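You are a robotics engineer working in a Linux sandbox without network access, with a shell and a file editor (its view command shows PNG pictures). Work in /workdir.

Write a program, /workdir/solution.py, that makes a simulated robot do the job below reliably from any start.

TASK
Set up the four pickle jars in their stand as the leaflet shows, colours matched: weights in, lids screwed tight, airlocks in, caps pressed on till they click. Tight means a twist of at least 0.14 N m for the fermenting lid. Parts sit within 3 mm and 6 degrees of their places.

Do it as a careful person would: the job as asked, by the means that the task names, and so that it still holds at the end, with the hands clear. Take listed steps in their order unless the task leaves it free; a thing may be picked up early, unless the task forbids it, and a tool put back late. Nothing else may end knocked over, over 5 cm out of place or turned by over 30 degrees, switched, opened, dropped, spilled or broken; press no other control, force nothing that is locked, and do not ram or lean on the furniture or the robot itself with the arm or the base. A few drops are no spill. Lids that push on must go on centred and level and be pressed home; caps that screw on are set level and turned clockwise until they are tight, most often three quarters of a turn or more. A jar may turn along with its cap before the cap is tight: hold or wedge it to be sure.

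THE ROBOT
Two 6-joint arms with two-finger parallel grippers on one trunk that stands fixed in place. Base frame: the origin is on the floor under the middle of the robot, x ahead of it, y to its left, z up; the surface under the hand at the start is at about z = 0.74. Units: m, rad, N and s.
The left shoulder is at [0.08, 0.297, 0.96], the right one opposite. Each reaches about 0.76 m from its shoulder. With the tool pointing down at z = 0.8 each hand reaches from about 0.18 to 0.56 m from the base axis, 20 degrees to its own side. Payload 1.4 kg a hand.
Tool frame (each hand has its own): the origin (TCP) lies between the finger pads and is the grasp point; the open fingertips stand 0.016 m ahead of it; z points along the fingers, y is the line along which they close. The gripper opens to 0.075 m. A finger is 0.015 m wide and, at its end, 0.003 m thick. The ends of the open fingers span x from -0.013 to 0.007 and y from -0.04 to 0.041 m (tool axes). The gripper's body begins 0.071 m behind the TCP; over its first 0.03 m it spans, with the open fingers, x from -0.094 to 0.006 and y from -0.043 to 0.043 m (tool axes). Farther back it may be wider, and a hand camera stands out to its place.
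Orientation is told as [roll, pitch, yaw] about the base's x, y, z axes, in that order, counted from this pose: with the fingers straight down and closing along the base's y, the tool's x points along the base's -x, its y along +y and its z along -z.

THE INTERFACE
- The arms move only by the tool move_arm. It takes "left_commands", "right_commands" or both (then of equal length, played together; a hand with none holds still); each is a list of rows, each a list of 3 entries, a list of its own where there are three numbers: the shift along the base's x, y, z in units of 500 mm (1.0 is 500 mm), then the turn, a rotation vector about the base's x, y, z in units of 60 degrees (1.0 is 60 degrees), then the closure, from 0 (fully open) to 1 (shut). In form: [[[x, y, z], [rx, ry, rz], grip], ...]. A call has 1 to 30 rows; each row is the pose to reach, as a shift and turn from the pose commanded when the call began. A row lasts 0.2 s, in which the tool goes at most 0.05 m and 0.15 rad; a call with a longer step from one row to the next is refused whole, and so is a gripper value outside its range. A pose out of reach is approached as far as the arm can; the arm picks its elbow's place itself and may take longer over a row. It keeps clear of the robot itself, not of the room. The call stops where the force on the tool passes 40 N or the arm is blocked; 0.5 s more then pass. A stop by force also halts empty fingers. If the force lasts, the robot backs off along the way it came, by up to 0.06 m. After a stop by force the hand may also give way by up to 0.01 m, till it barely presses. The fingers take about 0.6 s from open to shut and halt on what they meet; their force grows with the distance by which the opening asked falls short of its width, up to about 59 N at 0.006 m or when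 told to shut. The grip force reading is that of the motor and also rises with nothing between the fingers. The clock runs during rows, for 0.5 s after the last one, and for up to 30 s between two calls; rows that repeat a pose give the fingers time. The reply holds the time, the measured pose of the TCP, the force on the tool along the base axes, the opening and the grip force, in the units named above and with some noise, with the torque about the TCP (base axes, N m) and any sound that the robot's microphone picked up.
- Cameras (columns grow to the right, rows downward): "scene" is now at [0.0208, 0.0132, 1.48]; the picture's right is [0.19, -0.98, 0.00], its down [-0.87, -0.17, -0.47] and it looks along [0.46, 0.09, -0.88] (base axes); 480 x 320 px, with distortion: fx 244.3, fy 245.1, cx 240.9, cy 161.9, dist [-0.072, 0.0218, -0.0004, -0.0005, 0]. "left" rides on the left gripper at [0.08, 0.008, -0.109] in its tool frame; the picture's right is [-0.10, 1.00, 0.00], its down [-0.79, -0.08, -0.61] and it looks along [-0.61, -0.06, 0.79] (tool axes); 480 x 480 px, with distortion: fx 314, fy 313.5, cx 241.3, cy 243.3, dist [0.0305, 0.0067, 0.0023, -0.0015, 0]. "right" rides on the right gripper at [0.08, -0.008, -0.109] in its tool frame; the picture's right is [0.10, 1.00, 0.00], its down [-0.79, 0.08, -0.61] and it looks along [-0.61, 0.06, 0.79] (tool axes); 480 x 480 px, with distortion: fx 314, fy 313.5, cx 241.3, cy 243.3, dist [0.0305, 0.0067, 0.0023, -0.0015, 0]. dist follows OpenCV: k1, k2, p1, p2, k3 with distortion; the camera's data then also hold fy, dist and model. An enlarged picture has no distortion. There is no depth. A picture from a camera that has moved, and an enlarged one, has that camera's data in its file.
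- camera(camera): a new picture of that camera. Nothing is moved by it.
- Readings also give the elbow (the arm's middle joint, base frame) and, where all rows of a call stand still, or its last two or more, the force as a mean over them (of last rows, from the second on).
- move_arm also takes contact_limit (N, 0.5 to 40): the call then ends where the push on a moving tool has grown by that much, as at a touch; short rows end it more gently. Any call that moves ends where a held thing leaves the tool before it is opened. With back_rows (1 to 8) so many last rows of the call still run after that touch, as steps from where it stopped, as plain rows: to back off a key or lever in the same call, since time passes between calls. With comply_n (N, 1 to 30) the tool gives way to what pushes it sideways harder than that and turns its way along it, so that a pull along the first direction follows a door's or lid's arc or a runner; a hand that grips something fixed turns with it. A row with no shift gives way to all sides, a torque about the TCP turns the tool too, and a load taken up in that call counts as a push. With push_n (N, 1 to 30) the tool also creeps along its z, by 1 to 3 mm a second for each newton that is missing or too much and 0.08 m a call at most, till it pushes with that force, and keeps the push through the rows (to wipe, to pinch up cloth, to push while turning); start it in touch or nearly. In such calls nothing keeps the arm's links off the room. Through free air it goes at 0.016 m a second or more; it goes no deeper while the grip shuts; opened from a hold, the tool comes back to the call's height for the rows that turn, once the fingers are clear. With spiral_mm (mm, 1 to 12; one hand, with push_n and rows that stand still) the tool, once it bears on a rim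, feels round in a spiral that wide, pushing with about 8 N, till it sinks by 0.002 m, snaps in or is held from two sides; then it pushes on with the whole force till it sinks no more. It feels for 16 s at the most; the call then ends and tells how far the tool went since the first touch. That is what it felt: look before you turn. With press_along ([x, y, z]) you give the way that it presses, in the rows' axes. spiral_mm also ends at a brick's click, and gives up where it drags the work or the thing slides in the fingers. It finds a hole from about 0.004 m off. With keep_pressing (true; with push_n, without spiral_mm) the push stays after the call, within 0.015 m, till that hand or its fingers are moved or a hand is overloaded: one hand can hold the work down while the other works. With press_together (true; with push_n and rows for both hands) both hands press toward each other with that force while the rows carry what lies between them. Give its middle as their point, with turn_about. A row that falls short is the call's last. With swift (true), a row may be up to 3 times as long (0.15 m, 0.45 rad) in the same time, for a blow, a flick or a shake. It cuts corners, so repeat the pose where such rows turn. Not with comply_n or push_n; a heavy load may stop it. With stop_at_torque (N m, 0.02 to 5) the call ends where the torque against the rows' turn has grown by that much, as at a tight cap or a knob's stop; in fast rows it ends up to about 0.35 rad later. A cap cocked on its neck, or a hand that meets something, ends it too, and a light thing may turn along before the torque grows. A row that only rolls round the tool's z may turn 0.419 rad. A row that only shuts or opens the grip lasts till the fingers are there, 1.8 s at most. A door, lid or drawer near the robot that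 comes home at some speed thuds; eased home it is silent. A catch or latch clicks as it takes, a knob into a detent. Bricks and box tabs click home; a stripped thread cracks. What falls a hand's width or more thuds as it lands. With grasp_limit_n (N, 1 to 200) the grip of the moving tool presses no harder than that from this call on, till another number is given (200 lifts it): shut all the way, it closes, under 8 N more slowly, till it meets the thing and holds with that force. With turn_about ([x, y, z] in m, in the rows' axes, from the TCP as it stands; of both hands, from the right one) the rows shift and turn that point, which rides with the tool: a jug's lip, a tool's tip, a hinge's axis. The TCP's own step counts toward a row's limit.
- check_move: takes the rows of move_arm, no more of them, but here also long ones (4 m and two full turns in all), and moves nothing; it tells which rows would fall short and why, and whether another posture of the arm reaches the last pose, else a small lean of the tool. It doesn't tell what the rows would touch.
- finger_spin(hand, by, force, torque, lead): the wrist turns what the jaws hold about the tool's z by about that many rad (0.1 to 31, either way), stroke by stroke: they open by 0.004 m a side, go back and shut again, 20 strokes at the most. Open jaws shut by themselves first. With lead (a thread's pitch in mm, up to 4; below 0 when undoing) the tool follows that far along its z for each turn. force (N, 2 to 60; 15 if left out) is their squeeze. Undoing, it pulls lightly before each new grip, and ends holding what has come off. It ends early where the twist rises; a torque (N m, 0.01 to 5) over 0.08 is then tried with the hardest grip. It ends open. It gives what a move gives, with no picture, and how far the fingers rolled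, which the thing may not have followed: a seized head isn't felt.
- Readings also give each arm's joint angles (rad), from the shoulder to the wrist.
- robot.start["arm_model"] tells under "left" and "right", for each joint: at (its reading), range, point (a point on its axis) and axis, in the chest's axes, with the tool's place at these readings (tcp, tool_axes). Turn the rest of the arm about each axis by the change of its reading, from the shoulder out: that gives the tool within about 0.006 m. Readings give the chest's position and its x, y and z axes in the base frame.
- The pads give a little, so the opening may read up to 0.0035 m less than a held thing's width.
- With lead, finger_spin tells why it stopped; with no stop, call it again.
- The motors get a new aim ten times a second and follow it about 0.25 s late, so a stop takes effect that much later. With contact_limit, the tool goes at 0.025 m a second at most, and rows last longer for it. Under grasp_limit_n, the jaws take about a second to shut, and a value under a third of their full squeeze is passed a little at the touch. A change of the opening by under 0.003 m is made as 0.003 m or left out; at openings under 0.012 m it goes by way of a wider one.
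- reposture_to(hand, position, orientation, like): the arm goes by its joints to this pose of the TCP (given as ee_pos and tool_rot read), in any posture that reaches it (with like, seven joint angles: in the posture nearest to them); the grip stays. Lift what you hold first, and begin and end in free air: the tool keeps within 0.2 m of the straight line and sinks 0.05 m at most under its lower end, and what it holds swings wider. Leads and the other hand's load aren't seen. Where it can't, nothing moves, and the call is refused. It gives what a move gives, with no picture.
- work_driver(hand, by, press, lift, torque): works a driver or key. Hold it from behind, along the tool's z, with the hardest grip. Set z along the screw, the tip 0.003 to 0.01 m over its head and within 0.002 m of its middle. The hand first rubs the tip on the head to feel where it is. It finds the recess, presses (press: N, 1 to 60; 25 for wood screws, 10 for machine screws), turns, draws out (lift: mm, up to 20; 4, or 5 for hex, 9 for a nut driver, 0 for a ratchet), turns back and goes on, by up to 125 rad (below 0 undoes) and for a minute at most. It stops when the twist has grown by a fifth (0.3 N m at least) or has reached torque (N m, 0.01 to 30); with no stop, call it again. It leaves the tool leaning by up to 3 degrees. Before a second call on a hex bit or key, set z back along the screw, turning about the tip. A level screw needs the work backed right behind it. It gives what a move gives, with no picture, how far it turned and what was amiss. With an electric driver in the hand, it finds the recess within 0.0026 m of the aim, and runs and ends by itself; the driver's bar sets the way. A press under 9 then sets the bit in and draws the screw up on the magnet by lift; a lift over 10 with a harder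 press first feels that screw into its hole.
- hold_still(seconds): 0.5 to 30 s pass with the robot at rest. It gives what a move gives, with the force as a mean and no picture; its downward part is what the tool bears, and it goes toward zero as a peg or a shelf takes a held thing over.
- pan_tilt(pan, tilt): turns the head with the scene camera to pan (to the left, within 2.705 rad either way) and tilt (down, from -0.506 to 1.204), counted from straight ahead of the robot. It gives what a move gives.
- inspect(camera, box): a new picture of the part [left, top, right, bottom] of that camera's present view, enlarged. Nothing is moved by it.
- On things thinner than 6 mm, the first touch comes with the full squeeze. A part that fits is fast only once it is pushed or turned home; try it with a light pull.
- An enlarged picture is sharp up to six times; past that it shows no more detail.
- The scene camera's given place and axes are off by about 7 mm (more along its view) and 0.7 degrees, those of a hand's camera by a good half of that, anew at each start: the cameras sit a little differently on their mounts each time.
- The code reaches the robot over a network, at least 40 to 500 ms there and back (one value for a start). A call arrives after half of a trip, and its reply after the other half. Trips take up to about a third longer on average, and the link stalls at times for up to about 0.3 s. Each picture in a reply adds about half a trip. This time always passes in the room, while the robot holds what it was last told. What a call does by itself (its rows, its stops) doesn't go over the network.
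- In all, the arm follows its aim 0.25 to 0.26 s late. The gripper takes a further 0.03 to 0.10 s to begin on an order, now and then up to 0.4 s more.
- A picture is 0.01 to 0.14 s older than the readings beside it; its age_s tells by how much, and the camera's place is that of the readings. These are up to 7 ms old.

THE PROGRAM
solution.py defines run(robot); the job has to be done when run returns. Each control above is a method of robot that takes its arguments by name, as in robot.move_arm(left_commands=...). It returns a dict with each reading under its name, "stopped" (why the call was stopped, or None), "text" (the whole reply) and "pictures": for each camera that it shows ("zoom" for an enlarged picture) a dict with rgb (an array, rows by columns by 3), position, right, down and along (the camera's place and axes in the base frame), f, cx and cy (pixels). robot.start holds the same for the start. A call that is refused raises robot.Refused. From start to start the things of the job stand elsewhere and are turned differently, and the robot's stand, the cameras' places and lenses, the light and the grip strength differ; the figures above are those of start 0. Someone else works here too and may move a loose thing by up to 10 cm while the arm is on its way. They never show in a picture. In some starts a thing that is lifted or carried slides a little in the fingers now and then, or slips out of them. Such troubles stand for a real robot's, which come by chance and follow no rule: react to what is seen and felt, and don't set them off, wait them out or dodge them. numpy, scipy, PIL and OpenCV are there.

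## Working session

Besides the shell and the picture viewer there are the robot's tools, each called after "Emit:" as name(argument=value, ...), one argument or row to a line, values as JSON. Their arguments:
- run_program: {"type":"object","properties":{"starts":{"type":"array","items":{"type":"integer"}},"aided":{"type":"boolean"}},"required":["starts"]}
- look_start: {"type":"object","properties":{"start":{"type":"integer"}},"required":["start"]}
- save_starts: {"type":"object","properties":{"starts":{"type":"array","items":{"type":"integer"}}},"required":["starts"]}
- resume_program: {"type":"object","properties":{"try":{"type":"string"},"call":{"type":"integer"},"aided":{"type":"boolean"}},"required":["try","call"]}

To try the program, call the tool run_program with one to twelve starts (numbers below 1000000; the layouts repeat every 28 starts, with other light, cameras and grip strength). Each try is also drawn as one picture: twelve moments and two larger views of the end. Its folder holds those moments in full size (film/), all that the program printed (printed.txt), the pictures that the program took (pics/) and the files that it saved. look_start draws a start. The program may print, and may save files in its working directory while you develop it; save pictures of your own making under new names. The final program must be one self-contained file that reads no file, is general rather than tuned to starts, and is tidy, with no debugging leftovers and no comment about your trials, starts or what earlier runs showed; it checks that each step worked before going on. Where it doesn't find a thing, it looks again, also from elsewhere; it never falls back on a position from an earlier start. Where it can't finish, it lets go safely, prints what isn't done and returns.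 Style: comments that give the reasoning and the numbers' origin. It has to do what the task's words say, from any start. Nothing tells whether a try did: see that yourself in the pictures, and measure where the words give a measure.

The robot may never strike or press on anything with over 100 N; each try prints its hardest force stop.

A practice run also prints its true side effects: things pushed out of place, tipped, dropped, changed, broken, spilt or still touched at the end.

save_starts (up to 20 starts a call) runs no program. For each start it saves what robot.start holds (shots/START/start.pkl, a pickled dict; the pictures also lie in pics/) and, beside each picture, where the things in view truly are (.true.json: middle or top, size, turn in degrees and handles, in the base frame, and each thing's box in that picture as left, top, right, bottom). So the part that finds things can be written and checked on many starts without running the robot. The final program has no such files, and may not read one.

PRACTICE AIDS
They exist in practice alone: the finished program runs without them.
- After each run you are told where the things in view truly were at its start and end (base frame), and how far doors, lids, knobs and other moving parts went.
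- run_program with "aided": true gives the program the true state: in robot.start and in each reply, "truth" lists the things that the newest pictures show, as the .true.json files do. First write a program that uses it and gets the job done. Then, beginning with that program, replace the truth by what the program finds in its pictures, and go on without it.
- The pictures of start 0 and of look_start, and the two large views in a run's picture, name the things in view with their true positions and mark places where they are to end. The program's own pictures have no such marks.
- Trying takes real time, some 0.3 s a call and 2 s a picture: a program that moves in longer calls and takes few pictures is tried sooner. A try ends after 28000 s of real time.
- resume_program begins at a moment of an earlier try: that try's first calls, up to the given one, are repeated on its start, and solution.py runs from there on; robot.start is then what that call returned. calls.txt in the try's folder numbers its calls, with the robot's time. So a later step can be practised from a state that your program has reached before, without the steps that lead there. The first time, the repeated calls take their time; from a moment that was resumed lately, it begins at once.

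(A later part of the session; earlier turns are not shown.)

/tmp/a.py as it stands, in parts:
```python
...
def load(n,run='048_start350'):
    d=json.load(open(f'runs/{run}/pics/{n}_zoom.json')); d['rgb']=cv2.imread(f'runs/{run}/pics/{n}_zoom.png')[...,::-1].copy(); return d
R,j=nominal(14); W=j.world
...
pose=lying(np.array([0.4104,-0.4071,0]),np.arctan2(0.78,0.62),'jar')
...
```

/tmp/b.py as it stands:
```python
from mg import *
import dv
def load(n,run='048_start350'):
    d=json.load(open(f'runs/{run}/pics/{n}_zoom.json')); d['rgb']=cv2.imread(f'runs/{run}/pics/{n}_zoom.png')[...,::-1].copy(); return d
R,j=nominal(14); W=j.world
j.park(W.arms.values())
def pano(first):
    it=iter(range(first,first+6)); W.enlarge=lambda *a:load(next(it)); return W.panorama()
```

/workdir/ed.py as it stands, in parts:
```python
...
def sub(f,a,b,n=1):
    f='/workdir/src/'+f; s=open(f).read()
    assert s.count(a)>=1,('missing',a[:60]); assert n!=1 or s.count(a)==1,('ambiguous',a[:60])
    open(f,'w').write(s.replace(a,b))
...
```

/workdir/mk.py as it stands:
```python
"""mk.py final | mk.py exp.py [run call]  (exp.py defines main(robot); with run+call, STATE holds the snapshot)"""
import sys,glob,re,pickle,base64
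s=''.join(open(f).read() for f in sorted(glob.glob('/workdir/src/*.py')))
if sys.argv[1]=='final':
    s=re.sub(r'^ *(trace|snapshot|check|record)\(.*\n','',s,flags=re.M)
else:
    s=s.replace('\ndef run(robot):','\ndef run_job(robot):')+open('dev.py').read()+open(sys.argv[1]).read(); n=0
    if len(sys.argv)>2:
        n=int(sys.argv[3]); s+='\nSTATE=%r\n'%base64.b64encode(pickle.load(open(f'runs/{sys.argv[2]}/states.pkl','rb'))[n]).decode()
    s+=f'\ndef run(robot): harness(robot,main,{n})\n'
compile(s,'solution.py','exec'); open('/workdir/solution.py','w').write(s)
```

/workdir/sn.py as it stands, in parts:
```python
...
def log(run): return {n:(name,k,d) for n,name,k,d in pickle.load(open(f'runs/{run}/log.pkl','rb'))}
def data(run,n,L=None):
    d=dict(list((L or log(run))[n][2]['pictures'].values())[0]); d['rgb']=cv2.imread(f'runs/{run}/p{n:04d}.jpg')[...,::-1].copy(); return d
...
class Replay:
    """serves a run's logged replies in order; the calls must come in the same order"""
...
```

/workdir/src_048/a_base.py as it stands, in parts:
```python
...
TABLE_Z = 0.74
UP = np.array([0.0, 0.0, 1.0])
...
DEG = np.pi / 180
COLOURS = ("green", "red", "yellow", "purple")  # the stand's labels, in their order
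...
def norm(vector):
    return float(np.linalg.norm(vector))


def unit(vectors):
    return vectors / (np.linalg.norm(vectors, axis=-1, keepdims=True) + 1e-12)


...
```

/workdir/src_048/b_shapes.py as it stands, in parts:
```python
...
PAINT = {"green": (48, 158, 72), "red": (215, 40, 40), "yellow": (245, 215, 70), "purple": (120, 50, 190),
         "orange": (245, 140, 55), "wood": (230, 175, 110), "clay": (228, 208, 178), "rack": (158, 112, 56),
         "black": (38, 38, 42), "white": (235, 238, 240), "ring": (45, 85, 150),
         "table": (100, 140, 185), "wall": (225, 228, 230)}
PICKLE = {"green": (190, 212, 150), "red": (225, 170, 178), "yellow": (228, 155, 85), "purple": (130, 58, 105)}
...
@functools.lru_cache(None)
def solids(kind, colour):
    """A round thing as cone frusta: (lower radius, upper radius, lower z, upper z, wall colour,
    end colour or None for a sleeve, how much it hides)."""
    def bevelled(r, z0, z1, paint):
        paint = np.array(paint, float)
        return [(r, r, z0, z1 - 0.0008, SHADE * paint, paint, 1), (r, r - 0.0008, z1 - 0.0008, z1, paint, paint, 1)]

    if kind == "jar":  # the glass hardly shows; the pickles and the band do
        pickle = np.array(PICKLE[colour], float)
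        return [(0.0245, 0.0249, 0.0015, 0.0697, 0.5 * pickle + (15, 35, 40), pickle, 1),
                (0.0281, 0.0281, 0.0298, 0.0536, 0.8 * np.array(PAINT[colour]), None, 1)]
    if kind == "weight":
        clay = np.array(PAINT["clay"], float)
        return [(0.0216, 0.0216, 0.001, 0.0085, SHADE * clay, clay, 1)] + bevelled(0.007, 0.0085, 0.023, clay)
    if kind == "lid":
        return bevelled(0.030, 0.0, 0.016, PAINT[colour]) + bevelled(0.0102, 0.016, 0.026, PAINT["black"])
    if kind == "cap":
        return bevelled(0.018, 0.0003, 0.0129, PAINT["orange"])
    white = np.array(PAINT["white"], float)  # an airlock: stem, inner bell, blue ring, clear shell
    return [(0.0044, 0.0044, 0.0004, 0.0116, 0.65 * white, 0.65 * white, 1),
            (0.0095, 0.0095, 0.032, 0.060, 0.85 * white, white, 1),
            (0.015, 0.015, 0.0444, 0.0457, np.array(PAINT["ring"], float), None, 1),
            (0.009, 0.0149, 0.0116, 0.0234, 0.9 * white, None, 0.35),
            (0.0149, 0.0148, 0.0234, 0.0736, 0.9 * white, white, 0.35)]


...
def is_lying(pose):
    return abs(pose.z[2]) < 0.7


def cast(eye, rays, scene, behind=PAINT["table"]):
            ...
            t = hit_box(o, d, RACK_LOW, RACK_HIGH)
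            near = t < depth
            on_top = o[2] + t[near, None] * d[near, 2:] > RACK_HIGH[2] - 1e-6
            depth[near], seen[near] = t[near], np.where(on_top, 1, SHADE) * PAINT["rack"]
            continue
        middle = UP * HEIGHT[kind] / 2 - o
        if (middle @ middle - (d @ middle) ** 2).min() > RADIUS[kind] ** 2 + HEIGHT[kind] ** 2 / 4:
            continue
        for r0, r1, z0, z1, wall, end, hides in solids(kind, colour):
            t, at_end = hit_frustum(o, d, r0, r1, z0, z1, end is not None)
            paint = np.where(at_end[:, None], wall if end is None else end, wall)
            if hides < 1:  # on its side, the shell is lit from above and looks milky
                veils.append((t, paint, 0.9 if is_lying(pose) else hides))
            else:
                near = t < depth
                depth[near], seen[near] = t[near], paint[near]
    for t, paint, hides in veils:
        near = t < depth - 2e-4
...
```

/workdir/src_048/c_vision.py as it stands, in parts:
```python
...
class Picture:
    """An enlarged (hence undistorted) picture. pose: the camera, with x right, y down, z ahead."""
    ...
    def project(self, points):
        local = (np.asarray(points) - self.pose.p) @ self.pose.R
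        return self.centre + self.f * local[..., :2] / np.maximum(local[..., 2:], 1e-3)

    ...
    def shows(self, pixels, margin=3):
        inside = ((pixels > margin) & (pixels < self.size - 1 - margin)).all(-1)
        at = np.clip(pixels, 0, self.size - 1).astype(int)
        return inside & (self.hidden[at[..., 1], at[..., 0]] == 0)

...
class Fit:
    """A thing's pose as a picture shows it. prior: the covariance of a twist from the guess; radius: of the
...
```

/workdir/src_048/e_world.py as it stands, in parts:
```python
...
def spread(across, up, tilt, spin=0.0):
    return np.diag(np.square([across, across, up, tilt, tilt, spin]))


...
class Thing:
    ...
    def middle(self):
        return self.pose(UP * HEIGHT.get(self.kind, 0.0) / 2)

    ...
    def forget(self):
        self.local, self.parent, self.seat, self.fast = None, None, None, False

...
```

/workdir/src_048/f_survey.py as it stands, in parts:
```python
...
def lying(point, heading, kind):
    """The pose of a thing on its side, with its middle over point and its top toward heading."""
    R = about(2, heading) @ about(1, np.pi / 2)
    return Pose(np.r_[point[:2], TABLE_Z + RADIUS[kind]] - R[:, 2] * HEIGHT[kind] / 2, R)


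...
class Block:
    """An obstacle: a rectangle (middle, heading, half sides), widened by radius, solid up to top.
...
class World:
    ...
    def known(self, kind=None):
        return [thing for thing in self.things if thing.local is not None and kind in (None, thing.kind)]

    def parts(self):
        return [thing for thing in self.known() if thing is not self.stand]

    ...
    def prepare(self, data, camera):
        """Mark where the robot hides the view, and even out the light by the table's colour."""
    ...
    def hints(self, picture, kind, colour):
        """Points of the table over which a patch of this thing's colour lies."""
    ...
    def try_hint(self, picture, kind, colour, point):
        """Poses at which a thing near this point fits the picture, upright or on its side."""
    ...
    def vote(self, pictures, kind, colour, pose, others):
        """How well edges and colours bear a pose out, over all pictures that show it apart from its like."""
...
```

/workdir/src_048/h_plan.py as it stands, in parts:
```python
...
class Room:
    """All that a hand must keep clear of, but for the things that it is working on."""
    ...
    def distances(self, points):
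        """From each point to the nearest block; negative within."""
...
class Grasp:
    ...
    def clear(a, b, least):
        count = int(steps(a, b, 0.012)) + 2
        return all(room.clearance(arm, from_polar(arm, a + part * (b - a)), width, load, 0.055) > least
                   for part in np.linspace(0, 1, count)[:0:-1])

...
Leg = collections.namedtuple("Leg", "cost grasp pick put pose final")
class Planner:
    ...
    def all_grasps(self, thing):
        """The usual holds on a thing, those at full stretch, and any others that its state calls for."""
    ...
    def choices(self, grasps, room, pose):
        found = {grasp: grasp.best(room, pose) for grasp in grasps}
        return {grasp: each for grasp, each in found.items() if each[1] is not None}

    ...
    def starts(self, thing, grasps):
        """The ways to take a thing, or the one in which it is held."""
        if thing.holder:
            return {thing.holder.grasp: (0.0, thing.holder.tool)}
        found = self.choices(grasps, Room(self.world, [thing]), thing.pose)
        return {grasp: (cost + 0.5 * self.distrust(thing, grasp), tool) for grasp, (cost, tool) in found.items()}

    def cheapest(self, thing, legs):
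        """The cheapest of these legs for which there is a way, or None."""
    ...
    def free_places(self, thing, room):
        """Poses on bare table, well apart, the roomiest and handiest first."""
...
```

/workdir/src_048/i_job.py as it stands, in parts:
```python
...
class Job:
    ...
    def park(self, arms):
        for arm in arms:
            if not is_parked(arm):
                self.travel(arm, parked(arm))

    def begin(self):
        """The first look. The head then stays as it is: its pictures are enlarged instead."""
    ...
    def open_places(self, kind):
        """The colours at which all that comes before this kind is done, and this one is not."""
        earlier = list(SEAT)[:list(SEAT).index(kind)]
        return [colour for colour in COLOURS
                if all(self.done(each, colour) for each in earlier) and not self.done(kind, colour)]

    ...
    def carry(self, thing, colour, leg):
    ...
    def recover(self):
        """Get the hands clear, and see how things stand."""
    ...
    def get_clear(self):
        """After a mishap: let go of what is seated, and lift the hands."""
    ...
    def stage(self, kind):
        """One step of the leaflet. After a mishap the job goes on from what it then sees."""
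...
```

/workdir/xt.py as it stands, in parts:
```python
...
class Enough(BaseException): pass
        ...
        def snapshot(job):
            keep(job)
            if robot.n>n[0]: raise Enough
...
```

```bash
cd /workdir && cat xl.py; echo ----; cat xt.py; echo ----; cat dev.py; grep -l "the held thing left" runs/*/printed.txt | tr '\n' ' '
```

```text
def fix(job):
    for a in job.world.arms.values():
        if not hasattr(a,'friction'): a.friction=np.ones(6)
    return job
def tru(name,near):
    T=next(d['truth'] for _,_,_,d in Logged.me.log[::-1] if d.get('truth'))
    c=[x for x in T if x['name'].endswith(name) and norm(np.array(x['centre'][:2])-near[:2])<0.035]
    return '%s %s y%.0f t%.0f'%(name,c[0]['centre'],c[0]['yaw'],c[0]['tilt']) if c else name+' ?'
----
FP={(0.185, 0.4677, 1.0712): 800, (0.1799, 0.0906, 1.1305): 1100, (0.2318, 0.2966, 1.0724): 420, (0.2256, 0.1433, 1.0978): 520}

class Enough(BaseException): pass
def main(robot):
    p=robot.start['pictures']['left']['position']; n=[v for k,v in FP.items() if norm(np.array(k)-p)<0.002]
    if n:
        global snapshot
        keep=snapshot
        def snapshot(job):
            keep(job)
            if robot.n>n[0]: raise Enough
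        try: run_job(robot)
        except Enough: print('cut')
        return
    job=Job(robot); job.recover(); W,P=job.world,job.planner
    t=min((t for t in W.known('airlock') if not is_lying(t.pose)),key=lambda t:t.pose.p[0]); job.carry(t,None,P.aside(t))
    out=unit((t.pose.p-W.head.pose.p)*[1,1,0]); hold=TOUCH._replace(height=0.062)
    f=P.choices(P.grasps('airlock',hold),Room(W,[t]),Pose(t.pose.p-0.035*out)); g=min(f,key=lambda g:f[g][0]); arm=g.arm
    job.park(a for a in W.arms.values() if a is not arm); arm.open_to(0.0); job.travel(arm,f[g][1].moved(UP*0.05)); arm.shift(-UP*0.05)
    arm.shift(0.04*out,pace=0.004); arm.shift(UP*0.06-0.01*out); job.park([arm]); job.doubted=t; job.recover(); snapshot(job)
    for _ in range(5):
        print('belief',None if t.local is None else (t.middle.round(3),is_lying(t.pose),round(np.arctan2(*t.pose.z[1::-1])/DEG)))
        try:
            leg=t.local is not None and P.aside(t)
            if not leg: raise NoWay('no leg')
            job.carry(t,None,leg); print('carried to',t.middle.round(3),is_lying(t.pose)); break
        except Mishap as e: print(e); trace('MISHAP',e); job.recover(); snapshot(job)
    job.park(W.arms.values())
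----


# ---- development harness ----
import pickle, io, base64, zlib, time, traceback
np.set_printoptions(precision=4, suppress=True, linewidth=220)
TRACE = []
class Logged:
    def __init__(s, robot, n=0):
        s.r, s.n, s.log, s.start, s.Refused = robot, n, [], robot.start, robot.Refused
        Logged.me = s; s.keep('start', {}, robot.start)
    def keep(s, name, k, r):
        d = {a: b for a, b in r.items() if a != 'pictures'}
        d['pictures'] = {c: {a: b for a, b in p.items() if a != 'rgb'} for c, p in r.get('pictures', {}).items()}
        if name in ('camera', 'inspect'):
            cv2.imwrite('p%04d.jpg' % s.n, list(r['pictures'].values())[0]['rgb'][..., ::-1], [1, 95])
        s.log.append((s.n, name, k, d))
    def __getattr__(s, name):
        def call(**k):
            r = getattr(s.r, name)(**k); s.n += 1; s.keep(name, k, r); return r
        return call
def trace(*a):
    TRACE.append('%d ' % Logged.me.n + ' '.join(str(x) for x in a))
class Pk(pickle.Pickler):
    def persistent_id(s, o):
        if isinstance(o, Logged): return 'ROBOT'
        if isinstance(o, type) and globals().get(o.__name__) is o and o.__module__ == Pose.__module__: return o.__name__
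class Un(pickle.Unpickler):
    def persistent_load(s, i): return Logged.me if i == 'ROBOT' else globals()[i]
STATES = {}
def snapshot(job):
    b = io.BytesIO(); cov = job.world.belief.cov; Pk(b).dump(job); STATES[Logged.me.n] = zlib.compress(b.getvalue()); trace('SNAP')
def restore(text): return Un(io.BytesIO(zlib.decompress(base64.b64decode(text)))).load()
def harness(robot, main, n=0):
    r = Logged(robot, n)
    try: main(r)
    except Exception: trace(traceback.format_exc()); print(traceback.format_exc()[-600:])
    finally:
        pickle.dump(r.log, open('log.pkl', 'wb')); pickle.dump(STATES, open('states.pkl', 'wb')); open('trace.txt', 'w').write('\n'.join(TRACE) + '\n')
KIND = {'stand': 'stand', 'jar': 'jar', 'weight': 'weight', 'airlock': 'airlock', 'lid': 'lid', 'cap': 'cap'}
def check(things):
    """aided only: estimate minus truth (mm), with the stand's own error for reference"""
    T = next((d['truth'] for _, _, _, d in Logged.me.log[::-1] if d.get('truth')), None)
    if not T: return
    out = []
    for t in things:
        c = [x for x in T if t.kind == x['name'].split()[-1]]
        if not c: continue
        m = t.pose((0, -0.007, 0.0135)) if t.kind == 'stand' else t.middle
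        x = min(c, key=lambda x: norm(np.array(x['centre']) - m))
        if norm(np.array(x['centre']) - m) < 0.03: out.append(f"{t} {np.round((m - x['centre']) * 1e3, 1)} z {x['centre'][2]} tilt {x['tilt']}/{np.degrees(np.arccos(min(1, t.pose.z[2]))):.1f}")
    trace('  TRUTH', '; '.join(out))
RECORDS = []
def record(*a):
    RECORDS.append((Logged.me.n,) + a); pickle.dump(RECORDS, open('records.pkl', 'wb')) if len(RECORDS) % 10 == 0 else None
Grasp.__repr__ = lambda self: f"{self.arm.hand} {self.tilt / DEG:.0f}"
```

```bash
cd /workdir && cat /tmp/b.py - > /tmp/a.py <<'E'
import glob
W.leaflet=None; W.rack=None
for t in W.things:
    if t.local is not None: t.forget()
W.table=Block((0.6,0),0,(0.45,0.75),TABLE_Z)
def prof(P,pose,colour):
    out=[]
    for z in (0.015,0.042,0.062):
        row=[]
        for a in (-60,-30,0,30,60):
            r=0.028 if z==0.042 else 0.0247
            pts=np.array([pose([-r*np.cos(a*DEG),r*np.sin(a*DEG),z+dz]) for dz in np.linspace(-0.005,0.005,7)])
            n=pose.R@[-np.cos(a*DEG),np.sin(a*DEG),0]
            if n@unit(P.pose.p-pts[3])<0.25: row.append('      -      '); continue
            q=P.project(pts).astype(int)
            if not P.shows(q).all(): row.append('      x      '); continue
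            row.append(str(np.median(P.rgb[q[:,1],q[:,0]],0).astype(int)))
        print('   ',z,*row)
def one(d,colour,cam):
    P=Picture(d); P.backdrop=W.backdrop
    pose0=P.pose
    class C: 
        gain=np.ones(3)
        def view(s): return (pose0,)
    arms=W.arms; W.arms={}; P=W.prepare(d,C()); W.arms=arms
    c=[(W.vote([P],'jar',colour,p,[]),i,p) for h in W.hints(P,'jar',colour)[:4] for i,p in enumerate(W.try_hint(P,'jar',colour,h)) if is_lying(p)]
    if not c: print('none'); return
    v,_,p=max(c,key=lambda x:x[0]); print(colour,cam,round(v,2),p(UP*0.047).round(3),p.z.round(2)); prof(P,p,colour)
print(PICKLE,PAINT)
for n in (158,183,185,1257,1267): one(load(n),'green',n)
L=log('047_start336')
for n in range(160,181):
    if L[n][0]=='inspect': one(data('047_start336',n,L),'purple',n)
E
timeout 550 python3 - < /tmp/a.py
```

```text
{'green': (190, 212, 150), 'red': (225, 170, 178), 'yellow': (228, 155, 85), 'purple': (130, 58, 105)} {'green': (48, 158, 72), 'red': (215, 40, 40), 'yellow': (245, 215, 70), 'purple': (120, 50, 190), 'orange': (245, 140, 55), 'wood': (230, 175, 110), 'clay': (228, 208, 178), 'rack': (158, 112, 56), 'black': (38, 38, 42), 'white': (235, 238, 240), 'ring': (45, 85, 150), 'table': (100, 140, 185), 'wall': (225, 228, 230)}
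green 158 0.41 [ 0.411 -0.398  0.768] [0.76 0.65 0.  ]
    0.015       -       [170 174 138] [183 189 154] [246 248 231] [183 189 157]
    0.042       -       [163 175 157] [197 206 191] [192 215 192] [202 217 199]
    0.062       -       [168 171 130] [181 187 152] [215 223 196] [185 192 156]
green 183 0.36 [ 0.426 -0.406  0.768] [-0.72 -0.69  0.  ]
    0.015 [199 217 154] [240 254 194] [195 210 151] [171 184 132]       -      
    0.042 [233 255 230] [240 255 238] [182 220 185] [183 213 179]       -      
    0.062 [194 210 148] [241 253 208] [185 201 143] [167 181 126]       -      
green 185 0.38 [ 0.42  -0.415  0.768] [-0.73 -0.69  0.  ]
    0.015 [187 203 156] [221 234 182] [198 209 159] [158 168 126]       -      
    0.042 [144 187 151] [231 251 227] [220 250 215] [196 213 187]       -      
    0.062 [188 200 146] [223 237 191] [191 203 151] [166 176 123] [115 132  87]
green 1257 0.4 [ 0.421 -0.419  0.768] [-0.58 -0.81  0.  ]
    0.015 [181 197 145] [230 242 200] [189 200 153] [153 163 117]       -      
    0.042 [123 181 136] [217 246 218] [109 178 121] [143 169 137]       -      
    0.062 [194 205 156] [252 255 233] [189 201 150] [163 174 121]       -      
none
none
none
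none
none
none
none
purple 173 0.52 [0.705 0.595 0.768] [ 0.92 -0.39  0.  ]
    0.015 [103  63  72] [141  84 106] [146  97 111]       -             -      
    0.042 [179 170 194] [212 199 225] [200 188 217]       -             -      
    0.062 [97 57 67] [122  77  91] [117  83 103]       -             -      
none
none
none
none
none
none
```

```bash
cd /workdir && python3 - <<'E'
from ed import *
sub('b_shapes.py','''def solids(kind, colour):
    """A round thing''','''def solids(kind, colour, on_side=False):
    """A round thing''')
sub('b_shapes.py','''    if kind == "jar":  # the glass hardly shows; the pickles and the band do
        pickle = np.array(PICKLE[colour], float)
        return [(0.0245, 0.0249, 0.0015, 0.0697, 0.5 * pickle + (15, 35, 40), pickle, 1),
                (0.0281, 0.0281, 0.0298, 0.0536, 0.8 * np.array(PAINT[colour]), None, 1)]
''','''    if kind == "jar":  # the glass hardly shows; the pickles and the band do. The light comes from above.
        lit, band = np.array(PICKLE[colour], float), np.array(PAINT[colour], float)
        dim = 0.5 * lit + (15, 35, 40)
        wall, end, band = (0.9 * lit, dim, band) if on_side else (dim, lit, 0.8 * band)
        return [(0.0245, 0.0249, 0.0015, 0.0697, wall, end, 1), (0.0281, 0.0281, 0.0298, 0.0536, band, None, 1)]
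''')
sub('b_shapes.py','hides in solids(kind, colour):\n            t, at_end','hides in solids(kind, colour, is_lying(pose)):\n            t, at_end')
E
cat /tmp/b.py - > /tmp/a.py <<'E'
W.leaflet=None; W.rack=None
for t in W.things:
    if t.local is not None: t.forget()
W.table=Block((0.6,0),0,(0.45,0.75),TABLE_Z)
def one(d,colour,cam):
    P=Picture(d); pose0=P.pose
    class C: 
        gain=np.ones(3)
        def view(s): return (pose0,)
    arms=W.arms; W.arms={}; P=W.prepare(d,C()); W.arms=arms
    c=[(W.vote([P],'jar',colour,p,[]),i,p) for h in W.hints(P,'jar',colour)[:4] for i,p in enumerate(W.try_hint(P,'jar',colour,h))]
    if not c: return
    c.sort(key=lambda x:-x[0]); v,_,p=c[0]
    o=next((x for x in c if x[2].z@p.z<0.5),None)
    f=Fit(P,'jar',colour,p,[],spread(0.002,0.001,0.5*DEG),0.005*P.f/norm(p.p-P.pose.p))
    print(colour,cam,round(v,2),'edge',round(f.score,2),p(UP*0.047).round(3),p.z.round(2),'| other',o and (round(o[0],2),o[2].z.round(2)))
for n in (151,158,181,183,185,188,1255,1257,1267): one(load(n),'green',n)
L=log('047_start336')
for n in range(160,181):
    if L[n][0]=='inspect': one(data('047_start336',n,L),'purple',n)
E
echo OLD; SRC=src_048 timeout 250 python3 - < /tmp/a.py; echo NEW; timeout 250 python3 - < /tmp/a.py
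```

```text
OLD
green 151 0.39 edge 0.61 [ 0.426 -0.406  0.768] [0.65 0.76 0.  ] | other (np.float64(0.36), array([-0.74, -0.68,  0.  ]))
green 158 0.41 edge 0.59 [ 0.411 -0.398  0.768] [0.76 0.65 0.  ] | other (np.float64(0.36), array([-0.76, -0.65,  0.  ]))
green 181 0.33 edge 0.46 [ 0.437 -0.401  0.768] [0.73 0.68 0.  ] | other (np.float64(0.21), array([-0.74,  0.67,  0.  ]))
green 183 0.36 edge 0.47 [ 0.426 -0.406  0.768] [-0.72 -0.69  0.  ] | other (np.float64(0.31), array([0.7 , 0.71, 0.  ]))
green 185 0.38 edge 0.46 [ 0.42  -0.415  0.768] [-0.73 -0.69  0.  ] | other (np.float64(0.36), array([0.71, 0.7 , 0.  ]))
green 1255 0.41 edge 0.58 [ 0.427 -0.412  0.768] [-0.64 -0.77  0.  ] | other (np.float64(0.38), array([0.56, 0.83, 0.  ]))
green 1257 0.4 edge 0.5 [ 0.421 -0.419  0.768] [-0.58 -0.81  0.  ] | other (np.float64(0.37), array([0.56, 0.83, 0.  ]))
purple 173 0.52 edge 0.75 [0.705 0.595 0.768] [ 0.92 -0.39  0.  ] | other (np.float64(0.39), array([-0.99,  0.16,  0.  ]))
NEW
green 151 0.62 edge 0.76 [ 0.428 -0.408  0.768] [0.69 0.72 0.  ] | other (np.float64(0.42), array([-0.74, -0.67,  0.  ]))
green 158 0.57 edge 0.76 [ 0.413 -0.4    0.768] [0.77 0.64 0.  ] | other (np.float64(0.44), array([-0.77, -0.64,  0.  ]))
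green 181 0.52 edge 0.72 [ 0.438 -0.402  0.768] [0.74 0.68 0.  ] | other (np.float64(0.35), array([-0.74, -0.68,  0.  ]))
green 183 0.56 edge 0.7 [ 0.436 -0.398  0.768] [0.72 0.7  0.  ] | other (np.float64(0.39), array([-0.77, -0.64,  0.  ]))
green 185 0.61 edge 0.75 [ 0.429 -0.406  0.768] [0.74 0.67 0.  ] | other (np.float64(0.44), array([-0.73, -0.68,  0.  ]))
green 1255 0.65 edge 0.91 [ 0.435 -0.4    0.768] [0.58 0.82 0.  ] | other (np.float64(0.43), array([-0.59, -0.8 ,  0.  ]))
green 1257 0.6 edge 0.76 [ 0.428 -0.409  0.768] [0.57 0.82 0.  ] | other (np.float64(0.43), array([-0.58, -0.82,  0.  ]))
purple 173 0.52 edge 0.74 [0.705 0.595 0.768] [ 0.92 -0.4   0.  ] | other (np.float64(0.38), array([-1.  ,  0.03,  0.  ]))
```

```bash
cd /workdir && cat > xj.py <<'E'

def main(robot):
    job=Job(robot); job.recover(); W,P=job.world,job.planner
    rng=np.random.default_rng(int(abs(robot.start['pictures']['left']['position'][0])*1e4)); k=rng.integers(4); laid=[]
    for c in (COLOURS*2)[k:k+4]:
        t=next((t for t in W.known('jar') if t.colour==c),None)
        if t is None or len(laid)==2: continue
        room=Room(W,[t]); starts=P.starts(t,P.all_grasps(t)); leg=None
        places=[p.p for p in P.free_places(t,room) if room.distances(p.p[None])[0]>0.062]
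        for _ in range(40 if places else 0):
            pose=lying(places[rng.integers(len(places))],rng.uniform(0,2*np.pi),'jar')
            leg=P.cheapest(t,[Leg(starts[g][0]+cost,g,starts[g][1],tool,pose,False) for g,(cost,tool) in P.choices(starts,room,pose).items()])
            if leg: break
        if not leg: continue
        try: job.carry(t,None,leg)
        except Mishap as e: print('laying:',e); job.recover(); continue
        print('laid',t,t.middle.round(3),round(np.arctan2(*t.pose.z[1::-1])/DEG),'call',robot.n); laid.append(t)
    job.park(W.arms.values())
    for t in laid: t.forget(); t.set_aside=False
    P.tried.clear(); job.doubted=None; job.recover(); snapshot(job)
    for t in laid: print('belief',t,None if t.local is None else (t.middle.round(3),is_lying(t.pose),round(np.arctan2(*t.pose.z[1::-1])/DEG)))
    job.stage('jar'); job.get_clear(); job.park(W.arms.values()); print('open',job.open_places('jar'),robot.n)
E
python3 mk.py xj.py && cat > rg.py <<'E'
"""replay the first look of logged runs: things found, and the best vote of a false lying jar"""
from sn import *
import glob,os
def one(run):
    best=[0,'']
    def tr(*a):
        if a[0]=='  cand' and a[1]=='jar' and a[6] and a[3]>best[0]: best[:]=[a[3],f'{a[2]} vacant {a[7]}']
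    dv.trace=tr
    try:
        j=Job(Replay(run)); j.begin()
    except Exception as e: return f'{run} {e!r}'
    W=j.world
    return f"{run} known {len(W.known())} lying {[str(t) for t in W.parts() if is_lying(t.pose)]} false {best}"
if __name__=='__main__':
    from multiprocessing import Pool
    runs=[r[5:-8] for p in sys.argv[1:] for r in sorted(glob.glob(f'runs/{p}/log.pkl'))]
    for l in Pool(2).imap(one,runs): print(l,flush=True)
E
nohup python3 rg.py '047_*' '043_*' '030_*' '028_*' '026_*' > /tmp/rg_new.txt 2>&1 &
```

```text
(no output)
```

Emit:
run_program(
  starts=[0,3,5,7,14,15,18,22],
  aided=true,
)

```text
start 0: the program ran to its end; ended at 458 s after 259 calls; force stops 0; side effects: none; picture: runs/049_start0/film.png
truly, at the start (base frame, m): pickle stand middle [0.457, 0.097, 0.753], turned -93.0 degrees; fermenting cabbage jar middle [0.578, 0.101, 0.787], turned 97.0 degrees; pickling weight middle [0.427, 0.581, 0.751], turned -12.0 degrees; airlock middle [0.634, 0.442, 0.777], turned -34.0 degrees; fermenting radish jar middle [0.466, 0.429, 0.787], turned 147.0 degrees; pickling weight middle [0.3, 0.497, 0.751], turned -15.0 degrees; airlock middle [0.293, 0.286, 0.777], turned 55.0 degrees; fermenting carrot jar middle [0.37, -0.168, 0.787], turned -26.0 degrees; pickling weight middle [0.471, 0.353, 0.751], turned 93.0 degrees; airlock middle [0.608, 0.209, 0.777], turned -47.0 degrees; fermenting beetroot jar middle [0.622, 0.617, 0.787], turned 7.0 degrees; pickling weight middle [0.304, 0.39, 0.751], turned 87.0 degrees; airlock middle [0.484, 0.505, 0.777], turned 123.0 degrees; fermenting lid middle [0.324, 0.081, 0.753], turned -102.0 degrees; airlock cap middle [0.254, -0.192, 0.746], turned -57.0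 degrees; fermenting lid middle [0.589, -0.058, 0.753], turned 152.0 degrees
truly, at the end (base frame, m): pickle stand middle [0.456, 0.096, 0.753], turned -93.0 degrees; fermenting cabbage jar middle [0.469, 0.23, 0.798], turned 131.0 degrees; pickling weight middle [0.427, 0.581, 0.751], turned -12.0 degrees; airlock middle [0.634, 0.442, 0.777], turned -34.0 degrees; fermenting radish jar middle [0.463, 0.14, 0.798], turned 73.0 degrees; pickling weight middle [0.3, 0.497, 0.751], turned -15.0 degrees; airlock middle [0.293, 0.286, 0.777], turned 55.0 degrees; fermenting carrot jar middle [0.459, 0.05, 0.798], turned -9.0 degrees; pickling weight middle [0.471, 0.353, 0.751], turned 93.0 degrees; airlock middle [0.608, 0.209, 0.777], turned -47.0 degrees; fermenting beetroot jar middle [0.454, -0.039, 0.798], turned -91.0 degrees; pickling weight middle [0.304, 0.39, 0.751], turned 87.0 degrees; airlock middle [0.484, 0.505, 0.777], turned 123.0 degrees; fermenting lid middle [0.324, 0.081, 0.753], turned -102.0 degrees; airlock cap middle [0.254, -0.192, 0.746], turned -57.0 degrees; fermenting lid middle [0.589, -0.058, 0.753], turned 152.0 degrees
laid green jar [ 0.52  -0.3    0.768] 91 call 60
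laid red jar [0.609 0.131 0.768] -117 call 84
belief green jar (array([ 0.52 , -0.297,  0.768]), np.True_, 93)
belief red jar (array([0.607, 0.13 , 0.768]), np.True_, -117)
open [] 259

start 3: the program ran to its end; ended at 450 s after 277 calls; force stops 0; side effects: none; picture: runs/049_start3/film.png
truly, at the start (base frame, m): pickle stand middle [0.413, -0.077, 0.753], turned -91.0 degrees; fermenting cabbage jar middle [0.429, -0.345, 0.787], turned -116.0 degrees; pickling weight middle [0.44, 0.47, 0.751], turned 50.0 degrees; airlock middle [0.577, 0.199, 0.777], turned -142.0 degrees; fermenting radish jar middle [0.647, 0.332, 0.787], turned 131.0 degrees; pickling weight middle [0.582, 0.05, 0.751], turned -54.0 degrees; airlock middle [0.561, -0.055, 0.777], turned -158.0 degrees; fermenting carrot jar middle [0.554, -0.141, 0.787], turned -105.0 degrees; pickling weight middle [0.291, 0.405, 0.751], turned -101.0 degrees; airlock middle [0.274, 0.253, 0.777], turned 179.0 degrees; fermenting beetroot jar middle [0.434, 0.184, 0.787], turned -173.0 degrees; pickling weight middle [0.42, 0.301, 0.751], turned 101.0 degrees; airlock middle [0.31, 0.129, 0.777], turned 25.0 degrees; fermenting lid middle [0.302, -0.009, 0.753], turned -144.0 degrees; airlock cap middle [0.343, -0.43, 0.746], turned 64.0 degrees; fermenting lid middle [0.307, -0.244, 0.753], turned -90.0 degrees
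truly, at the end (base frame, m): pickle stand middle [0.415, -0.074, 0.753], turned -91.0 degrees; fermenting cabbage jar middle [0.422, 0.06, 0.798], turned -47.0 degrees; pickling weight middle [0.44, 0.47, 0.751], turned 50.0 degrees; airlock middle [0.577, 0.199, 0.777], turned -142.0 degrees; fermenting radish jar middle [0.42, -0.03, 0.798], turned 133.0 degrees; pickling weight middle [0.582, 0.05, 0.751], turned -54.0 degrees; airlock middle [0.561, -0.055, 0.777], turned -158.0 degrees; fermenting carrot jar middle [0.42, -0.12, 0.798], turned -95.0 degrees; pickling weight middle [0.291, 0.405, 0.751], turned -101.0 degrees; airlock middle [0.274, 0.253, 0.777], turned 179.0 degrees; fermenting beetroot jar middle [0.417, -0.21, 0.798], turned 178.0 degrees; pickling weight middle [0.42, 0.301, 0.751], turned 101.0 degrees; airlock middle [0.31, 0.129, 0.777], turned 25.0 degrees; fermenting lid middle [0.302, -0.009, 0.753], turned -144.0 degrees; airlock cap middle [0.343, -0.43, 0.746], turned 64.0 degrees; fermenting lid middle [0.307, -0.244, 0.753], turned -90.0 degrees
laid green jar [ 0.587 -0.419  0.768] -125 call 57
laid red jar [0.378 0.387 0.768] -8 call 82
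belief green jar (array([ 0.586, -0.418,  0.768]), np.True_, -125)
belief red jar (array([0.379, 0.386, 0.768]), np.True_, -10)
open [] 277

start 5: the program ran to its end; ended at 475 s after 247 calls; force stops 0; side effects: none; picture: runs/049_start5/film.png
truly, at the start (base frame, m): pickle stand middle [0.469, 0.09, 0.753], turned -90.0 degrees; fermenting cabbage jar middle [0.576, -0.004, 0.787], turned -72.0 degrees; pickling weight middle [0.292, 0.207, 0.751], turned 3.0 degrees; airlock middle [0.468, 0.313, 0.777], turned 21.0 degrees; fermenting radish jar middle [0.427, 0.471, 0.787], turned 85.0 degrees; pickling weight middle [0.639, 0.365, 0.751], turned -72.0 degrees; airlock middle [0.411, 0.364, 0.777], turned -178.0 degrees; fermenting carrot jar middle [0.604, -0.197, 0.787], turned 140.0 degrees; pickling weight middle [0.383, 0.298, 0.751], turned -91.0 degrees; airlock middle [0.388, 0.189, 0.777], turned -169.0 degrees; fermenting beetroot jar middle [0.285, 0.312, 0.787], turned 78.0 degrees; pickling weight middle [0.335, 0.57, 0.751], turned 98.0 degrees; airlock middle [0.403, 0.543, 0.777], turned 78.0 degrees; fermenting lid middle [0.24, -0.004, 0.753], turned 18.0 degrees; airlock cap middle [0.602, 0.157, 0.746], turned -101.0 degrees; fermenting lid middle [0.41, -0.155, 0.753], turned -117.0 degrees
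truly, at the end (base frame, m): pickle stand middle [0.468, 0.09, 0.753], turned -90.0 degrees; fermenting cabbage jar middle [0.474, 0.225, 0.798], turned -87.0 degrees; pickling weight middle [0.292, 0.207, 0.751], turned 3.0 degrees; airlock middle [0.468, 0.313, 0.777], turned 21.0 degrees; fermenting radish jar middle [0.473, 0.135, 0.798], turned 41.0 degrees; pickling weight middle [0.639, 0.365, 0.751], turned -72.0 degrees; airlock middle [0.411, 0.364, 0.777], turned -178.0 degrees; fermenting carrot jar middle [0.473, 0.045, 0.798], turned 167.0 degrees; pickling weight middle [0.383, 0.298, 0.751], turned -91.0 degrees; airlock middle [0.388, 0.189, 0.777], turned -169.0 degrees; fermenting beetroot jar middle [0.472, -0.046, 0.798], turned 21.0 degrees; pickling weight middle [0.335, 0.57, 0.751], turned 98.0 degrees; airlock middle [0.403, 0.543, 0.777], turned 78.0 degrees; fermenting lid middle [0.24, -0.004, 0.753], turned 18.0 degrees; airlock cap middle [0.602, 0.157, 0.746], turned -101.0 degrees; fermenting lid middle [0.41, -0.155, 0.753], turned -117.0 degrees
laid yellow jar [ 0.482 -0.315  0.768] 90 call 58
laid purple jar [ 0.353 -0.388  0.768] 83 call 82
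belief yellow jar (array([ 0.482, -0.315,  0.768]), np.True_, 92)
belief purple jar None
no jar is found that can be brought to its place; looking again
open [] 247

start 7: the program ran to its end; ended at 378 s after 227 calls; force stops 0; side effects: none; picture: runs/049_start7/film.png
truly, at the start (base frame, m): pickle stand middle [0.422, 0.032, 0.753], turned -93.0 degrees; fermenting cabbage jar middle [0.551, -0.389, 0.787], turned 136.0 degrees; pickling weight middle [0.194, 0.19, 0.751], turned 172.0 degrees; airlock middle [0.313, 0.476, 0.777], turned -9.0 degrees; fermenting radish jar middle [0.634, 0.382, 0.787], turned 73.0 degrees; pickling weight middle [0.24, 0.422, 0.751], turned -1.0 degrees; airlock middle [0.443, 0.582, 0.777], turned -101.0 degrees; fermenting carrot jar middle [0.266, -0.355, 0.787], turned 129.0 degrees; pickling weight middle [0.436, 0.403, 0.751], turned -163.0 degrees; airlock middle [0.345, 0.385, 0.777], turned -46.0 degrees; fermenting beetroot jar middle [0.541, 0.083, 0.787], turned 84.0 degrees; pickling weight middle [0.228, 0.354, 0.751], turned -6.0 degrees; airlock middle [0.589, 0.152, 0.777], turned -121.0 degrees; fermenting lid middle [0.275, 0.178, 0.753], turned -9.0 degrees; airlock cap middle [0.522, -0.086, 0.746], turned 8.0 degrees; fermenting lid middle [0.285, -0.157, 0.753], turned 105.0 degrees
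truly, at the end (base frame, m): pickle stand middle [0.421, 0.031, 0.753], turned -93.0 degrees; fermenting cabbage jar middle [0.433, 0.165, 0.798], turned -158.0 degrees; pickling weight middle [0.194, 0.19, 0.751], turned 172.0 degrees; airlock middle [0.313, 0.476, 0.777], turned -9.0 degrees; fermenting radish jar middle [0.428, 0.076, 0.798], turned 34.0 degrees; pickling weight middle [0.24, 0.422, 0.751], turned -1.0 degrees; airlock middle [0.443, 0.582, 0.777], turned -101.0 degrees; fermenting carrot jar middle [0.424, -0.014, 0.798], turned -120.0 degrees; pickling weight middle [0.436, 0.403, 0.751], turned -163.0 degrees; airlock middle [0.345, 0.385, 0.777], turned -46.0 degrees; fermenting beetroot jar middle [0.42, -0.104, 0.798], turned 88.0 degrees; pickling weight middle [0.228, 0.354, 0.751], turned -6.0 degrees; airlock middle [0.589, 0.152, 0.777], turned -121.0 degrees; fermenting lid middle [0.275, 0.178, 0.753], turned -9.0 degrees; airlock cap middle [0.522, -0.086, 0.746], turned 8.0 degrees; fermenting lid middle [0.285, -0.157, 0.753], turned 105.0 degrees
laid yellow jar [ 0.379 -0.317  0.768] -12 call 57
laid purple jar [ 0.649 -0.342  0.766] 95 call 80
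belief yellow jar (array([ 0.379, -0.317,  0.768]), np.True_, -12)
belief purple jar (array([ 0.645, -0.34 ,  0.768]), np.True_, 94)
open [] 227

start 14: the program ran to its end; ended at 485 s after 297 calls; force stops 0; side effects: none; picture: runs/049_start14/film.png
truly, at the start (base frame, m): pickle stand middle [0.519, -0.06, 0.753], turned -90.0 degrees; fermenting cabbage jar middle [0.352, -0.465, 0.787], turned -170.0 degrees; pickling weight middle [0.465, 0.177, 0.751], turned -9.0 degrees; airlock middle [0.783, 0.304, 0.777], turned 4.0 degrees; fermenting radish jar middle [0.534, 0.344, 0.787], turned 175.0 degrees; pickling weight middle [0.657, 0.081, 0.751], turned 75.0 degrees; airlock middle [0.674, 0.226, 0.777], turned 128.0 degrees; fermenting carrot jar middle [0.654, -0.344, 0.787], turned -90.0 degrees; pickling weight middle [0.423, 0.358, 0.751], turned 163.0 degrees; airlock middle [0.425, 0.287, 0.777], turned -126.0 degrees; fermenting beetroot jar middle [0.415, 0.449, 0.787], turned 135.0 degrees; pickling weight middle [0.349, 0.167, 0.751], turned -23.0 degrees; airlock middle [0.531, 0.179, 0.777], turned -91.0 degrees; fermenting lid middle [0.402, -0.257, 0.753], turned 81.0 degrees; airlock cap middle [0.651, -0.128, 0.746], turned -123.0 degrees; fermenting lid middle [0.351, -0.092, 0.753], turned -16.0 degrees
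truly, at the end (base frame, m): pickle stand middle [0.518, -0.061, 0.753], turned -90.0 degrees; fermenting cabbage jar middle [0.522, 0.073, 0.798], turned -73.0 degrees; pickling weight middle [0.465, 0.177, 0.751], turned -9.0 degrees; airlock middle [0.783, 0.304, 0.777], turned 4.0 degrees; fermenting radish jar middle [0.523, -0.016, 0.798], turned 136.0 degrees; pickling weight middle [0.657, 0.081, 0.751], turned 75.0 degrees; airlock middle [0.674, 0.226, 0.777], turned 128.0 degrees; fermenting carrot jar middle [0.523, -0.106, 0.798], turned -73.0 degrees; pickling weight middle [0.423, 0.358, 0.751], turned 163.0 degrees; airlock middle [0.425, 0.287, 0.777], turned -126.0 degrees; fermenting beetroot jar middle [0.524, -0.196, 0.798], turned 41.0 degrees; pickling weight middle [0.349, 0.167, 0.751], turned -23.0 degrees; airlock middle [0.531, 0.179, 0.777], turned -91.0 degrees; fermenting lid middle [0.402, -0.257, 0.753], turned 81.0 degrees; airlock cap middle [0.651, -0.128, 0.746], turned -123.0 degrees; fermenting lid middle [0.351, -0.092, 0.753], turned -16.0 degrees
laid yellow jar [ 0.502 -0.334  0.768] 54 call 59
laid purple jar [0.36  0.458 0.768] 13 call 80
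belief yellow jar (array([ 0.502, -0.334,  0.768]), np.True_, 54)
belief purple jar (array([0.36 , 0.459, 0.768]), np.True_, 14)
open [] 297

start 15: the program ran to its end; ended at 467 s after 280 calls; force stops 0; side effects: none; picture: runs/049_start15/film.png
truly, at the start (base frame, m): pickle stand middle [0.47, 0.005, 0.753], turned -88.0 degrees; fermenting cabbage jar middle [0.444, -0.453, 0.787], turned 51.0 degrees; pickling weight middle [0.283, 0.285, 0.751], turned 131.0 degrees; airlock middle [0.501, 0.409, 0.777], turned 110.0 degrees; fermenting radish jar middle [0.736, 0.461, 0.787], turned -102.0 degrees; pickling weight middle [0.703, 0.2, 0.751], turned 42.0 degrees; airlock middle [0.516, 0.242, 0.777], turned 172.0 degrees; fermenting carrot jar middle [0.399, -0.238, 0.787], turned 27.0 degrees; pickling weight middle [0.277, 0.077, 0.751], turned -69.0 degrees; airlock middle [0.448, 0.379, 0.777], turned -77.0 degrees; fermenting beetroot jar middle [0.287, -0.024, 0.787], turned 63.0 degrees; pickling weight middle [0.342, 0.405, 0.751], turned -58.0 degrees; airlock middle [0.367, 0.268, 0.777], turned 102.0 degrees; fermenting lid middle [0.588, 0.085, 0.753], turned -14.0 degrees; airlock cap middle [0.274, -0.146, 0.746], turned 19.0 degrees; fermenting lid middle [0.369, -0.339, 0.753], turned -155.0 degrees
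truly, at the end (base frame, m): pickle stand middle [0.469, 0.005, 0.753], turned -89.0 degrees; fermenting cabbage jar middle [0.471, 0.14, 0.798], turned 120.0 degrees; pickling weight middle [0.283, 0.285, 0.751], turned 131.0 degrees; airlock middle [0.501, 0.409, 0.777], turned 110.0 degrees; fermenting radish jar middle [0.473, 0.051, 0.798], turned -125.0 degrees; pickling weight middle [0.703, 0.2, 0.751], turned 42.0 degrees; airlock middle [0.516, 0.242, 0.777], turned 172.0 degrees; fermenting carrot jar middle [0.475, -0.04, 0.798], turned 48.0 degrees; pickling weight middle [0.277, 0.077, 0.751], turned -69.0 degrees; airlock middle [0.448, 0.379, 0.777], turned -77.0 degrees; fermenting beetroot jar middle [0.477, -0.13, 0.798], turned -2.0 degrees; pickling weight middle [0.342, 0.405, 0.751], turned -58.0 degrees; airlock middle [0.367, 0.268, 0.777], turned 102.0 degrees; fermenting lid middle [0.588, 0.085, 0.753], turned -14.0 degrees; airlock cap middle [0.274, -0.146, 0.746], turned 19.0 degrees; fermenting lid middle [0.369, -0.339, 0.753], turned -155.0 degrees
laid red jar [ 0.576 -0.016  0.768] 79 call 59
laying: the yellow jar is not where it should be
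laid purple jar [ 0.316 -0.     0.768] -74 call 101
belief red jar (array([ 0.576, -0.016,  0.768]), np.True_, 78)
belief purple jar (array([ 0.317, -0.001,  0.768]), np.True_, -74)
open [] 280

start 18: the program ran to its end; ended at 381 s after 227 calls; force stops 0; side effects: none; picture: runs/049_start18/film.png
truly, at the start (base frame, m): pickle stand middle [0.395, -0.045, 0.753], turned -86.0 degrees; fermenting cabbage jar middle [0.253, -0.374, 0.787], turned -171.0 degrees; pickling weight middle [0.377, 0.345, 0.751], turned 104.0 degrees; airlock middle [0.458, 0.394, 0.777], turned -26.0 degrees; fermenting radish jar middle [0.604, 0.281, 0.787], turned 16.0 degrees; pickling weight middle [0.247, 0.349, 0.751], turned -161.0 degrees; airlock middle [0.522, 0.083, 0.777], turned 115.0 degrees; fermenting carrot jar middle [0.497, -0.423, 0.787], turned 131.0 degrees; pickling weight middle [0.259, 0.424, 0.751], turned -25.0 degrees; airlock middle [0.558, -0.031, 0.777], turned -129.0 degrees; fermenting beetroot jar middle [0.346, 0.208, 0.787], turned 170.0 degrees; pickling weight middle [0.256, 0.206, 0.751], turned 137.0 degrees; fermenting lid middle [0.208, -0.175, 0.753], turned -5.0 degrees; airlock cap middle [0.526, -0.18, 0.746], turned 69.0 degrees; fermenting lid middle [0.262, -0.285, 0.753], turned -81.0 degrees; airlock cap middle [0.446, -0.287, 0.746], turned 171.0 degrees
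truly, at the end (base frame, m): pickle stand middle [0.398, -0.04, 0.753], turned -88.0 degrees; fermenting cabbage jar middle [0.399, 0.096, 0.798], turned -47.0 degrees; pickling weight middle [0.377, 0.345, 0.751], turned 104.0 degrees; airlock middle [0.458, 0.394, 0.777], turned -26.0 degrees; fermenting radish jar middle [0.401, 0.006, 0.798], turned 24.0 degrees; pickling weight middle [0.247, 0.349, 0.751], turned -161.0 degrees; airlock middle [0.522, 0.083, 0.777], turned 115.0 degrees; fermenting carrot jar middle [0.405, -0.085, 0.798], turned 177.0 degrees; pickling weight middle [0.259, 0.424, 0.751], turned -25.0 degrees; airlock middle [0.558, -0.031, 0.777], turned -129.0 degrees; fermenting beetroot jar middle [0.409, -0.175, 0.798], turned 159.0 degrees; pickling weight middle [0.256, 0.206, 0.751], turned 137.0 degrees; airlock middle [0.656, 0.373, 0.777], turned -123.0 degrees; fermenting lid middle [0.208, -0.175, 0.753], turned -5.0 degrees; airlock cap middle [0.526, -0.18, 0.746], turned 69.0 degrees; fermenting lid middle [0.262, -0.285, 0.753], turned -81.0 degrees
laid green jar [ 0.38  -0.405  0.768] -73 call 56
laid red jar [0.365 0.451 0.767] 38 call 79
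belief green jar (array([ 0.38 , -0.404,  0.768]), np.True_, -73)
belief red jar (array([0.365, 0.451, 0.768]), np.True_, 37)
open [] 227

start 22: the program ran to its end; ended at 380 s after 220 calls; force stops 0; side effects: none; picture: runs/049_start22/film.png
truly, at the start (base frame, m): pickle stand middle [0.461, 0.036, 0.753], turned -88.0 degrees; fermenting cabbage jar middle [0.468, -0.418, 0.787], turned 85.0 degrees; pickling weight middle [0.749, 0.335, 0.751], turned -122.0 degrees; fermenting radish jar middle [0.4, 0.523, 0.787], turned -116.0 degrees; pickling weight middle [0.338, 0.379, 0.751], turned -103.0 degrees; airlock middle [0.505, 0.373, 0.777], turned 30.0 degrees; fermenting carrot jar middle [0.395, -0.279, 0.787], turned -8.0 degrees; pickling weight middle [0.461, 0.287, 0.751], turned -57.0 degrees; airlock middle [0.711, 0.399, 0.777], turned -74.0 degrees; fermenting beetroot jar middle [0.336, 0.045, 0.787], turned 159.0 degrees; pickling weight middle [0.318, 0.168, 0.751], turned 90.0 degrees; airlock middle [0.582, 0.227, 0.777], turned 152.0 degrees; fermenting lid middle [0.585, 0.124, 0.753], turned -155.0 degrees; airlock cap middle [0.34, -0.197, 0.746], turned -5.0 degrees; fermenting lid middle [0.357, -0.406, 0.753], turned -99.0 degrees; airlock cap middle [0.47, -0.301, 0.746], turned 151.0 degrees
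truly, at the end (base frame, m): pickle stand middle [0.461, 0.036, 0.753], turned -88.0 degrees; fermenting cabbage jar middle [0.46, 0.171, 0.798], turned 139.0 degrees; pickling weight middle [0.749, 0.335, 0.751], turned -122.0 degrees; airlock middle [0.652, 0.549, 0.777], turned 144.0 degrees; fermenting radish jar middle [0.464, 0.081, 0.798], turned -177.0 degrees; pickling weight middle [0.338, 0.379, 0.751], turned -103.0 degrees; airlock middle [0.505, 0.373, 0.777], turned 30.0 degrees; fermenting carrot jar middle [0.467, -0.009, 0.798], turned 56.0 degrees; pickling weight middle [0.461, 0.287, 0.751], turned -57.0 degrees; airlock middle [0.711, 0.399, 0.777], turned -74.0 degrees; fermenting beetroot jar middle [0.472, -0.099, 0.798], turned 120.0 degrees; pickling weight middle [0.318, 0.168, 0.751], turned 90.0 degrees; airlock middle [0.582, 0.227, 0.777], turned 152.0 degrees; fermenting lid middle [0.585, 0.124, 0.753], turned -155.0 degrees; airlock cap middle [0.34, -0.197, 0.746], turned -5.0 degrees; fermenting lid middle [0.357, -0.406, 0.753], turned -99.0 degrees
laid purple jar [ 0.29  -0.255  0.768] 45 call 62
laid green jar [ 0.553 -0.454  0.767] 69 call 85
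belief purple jar (array([ 0.29 , -0.256,  0.768]), np.True_, 44)
belief green jar (array([ 0.553, -0.451,  0.768]), np.True_, 71)
open [] 220
```

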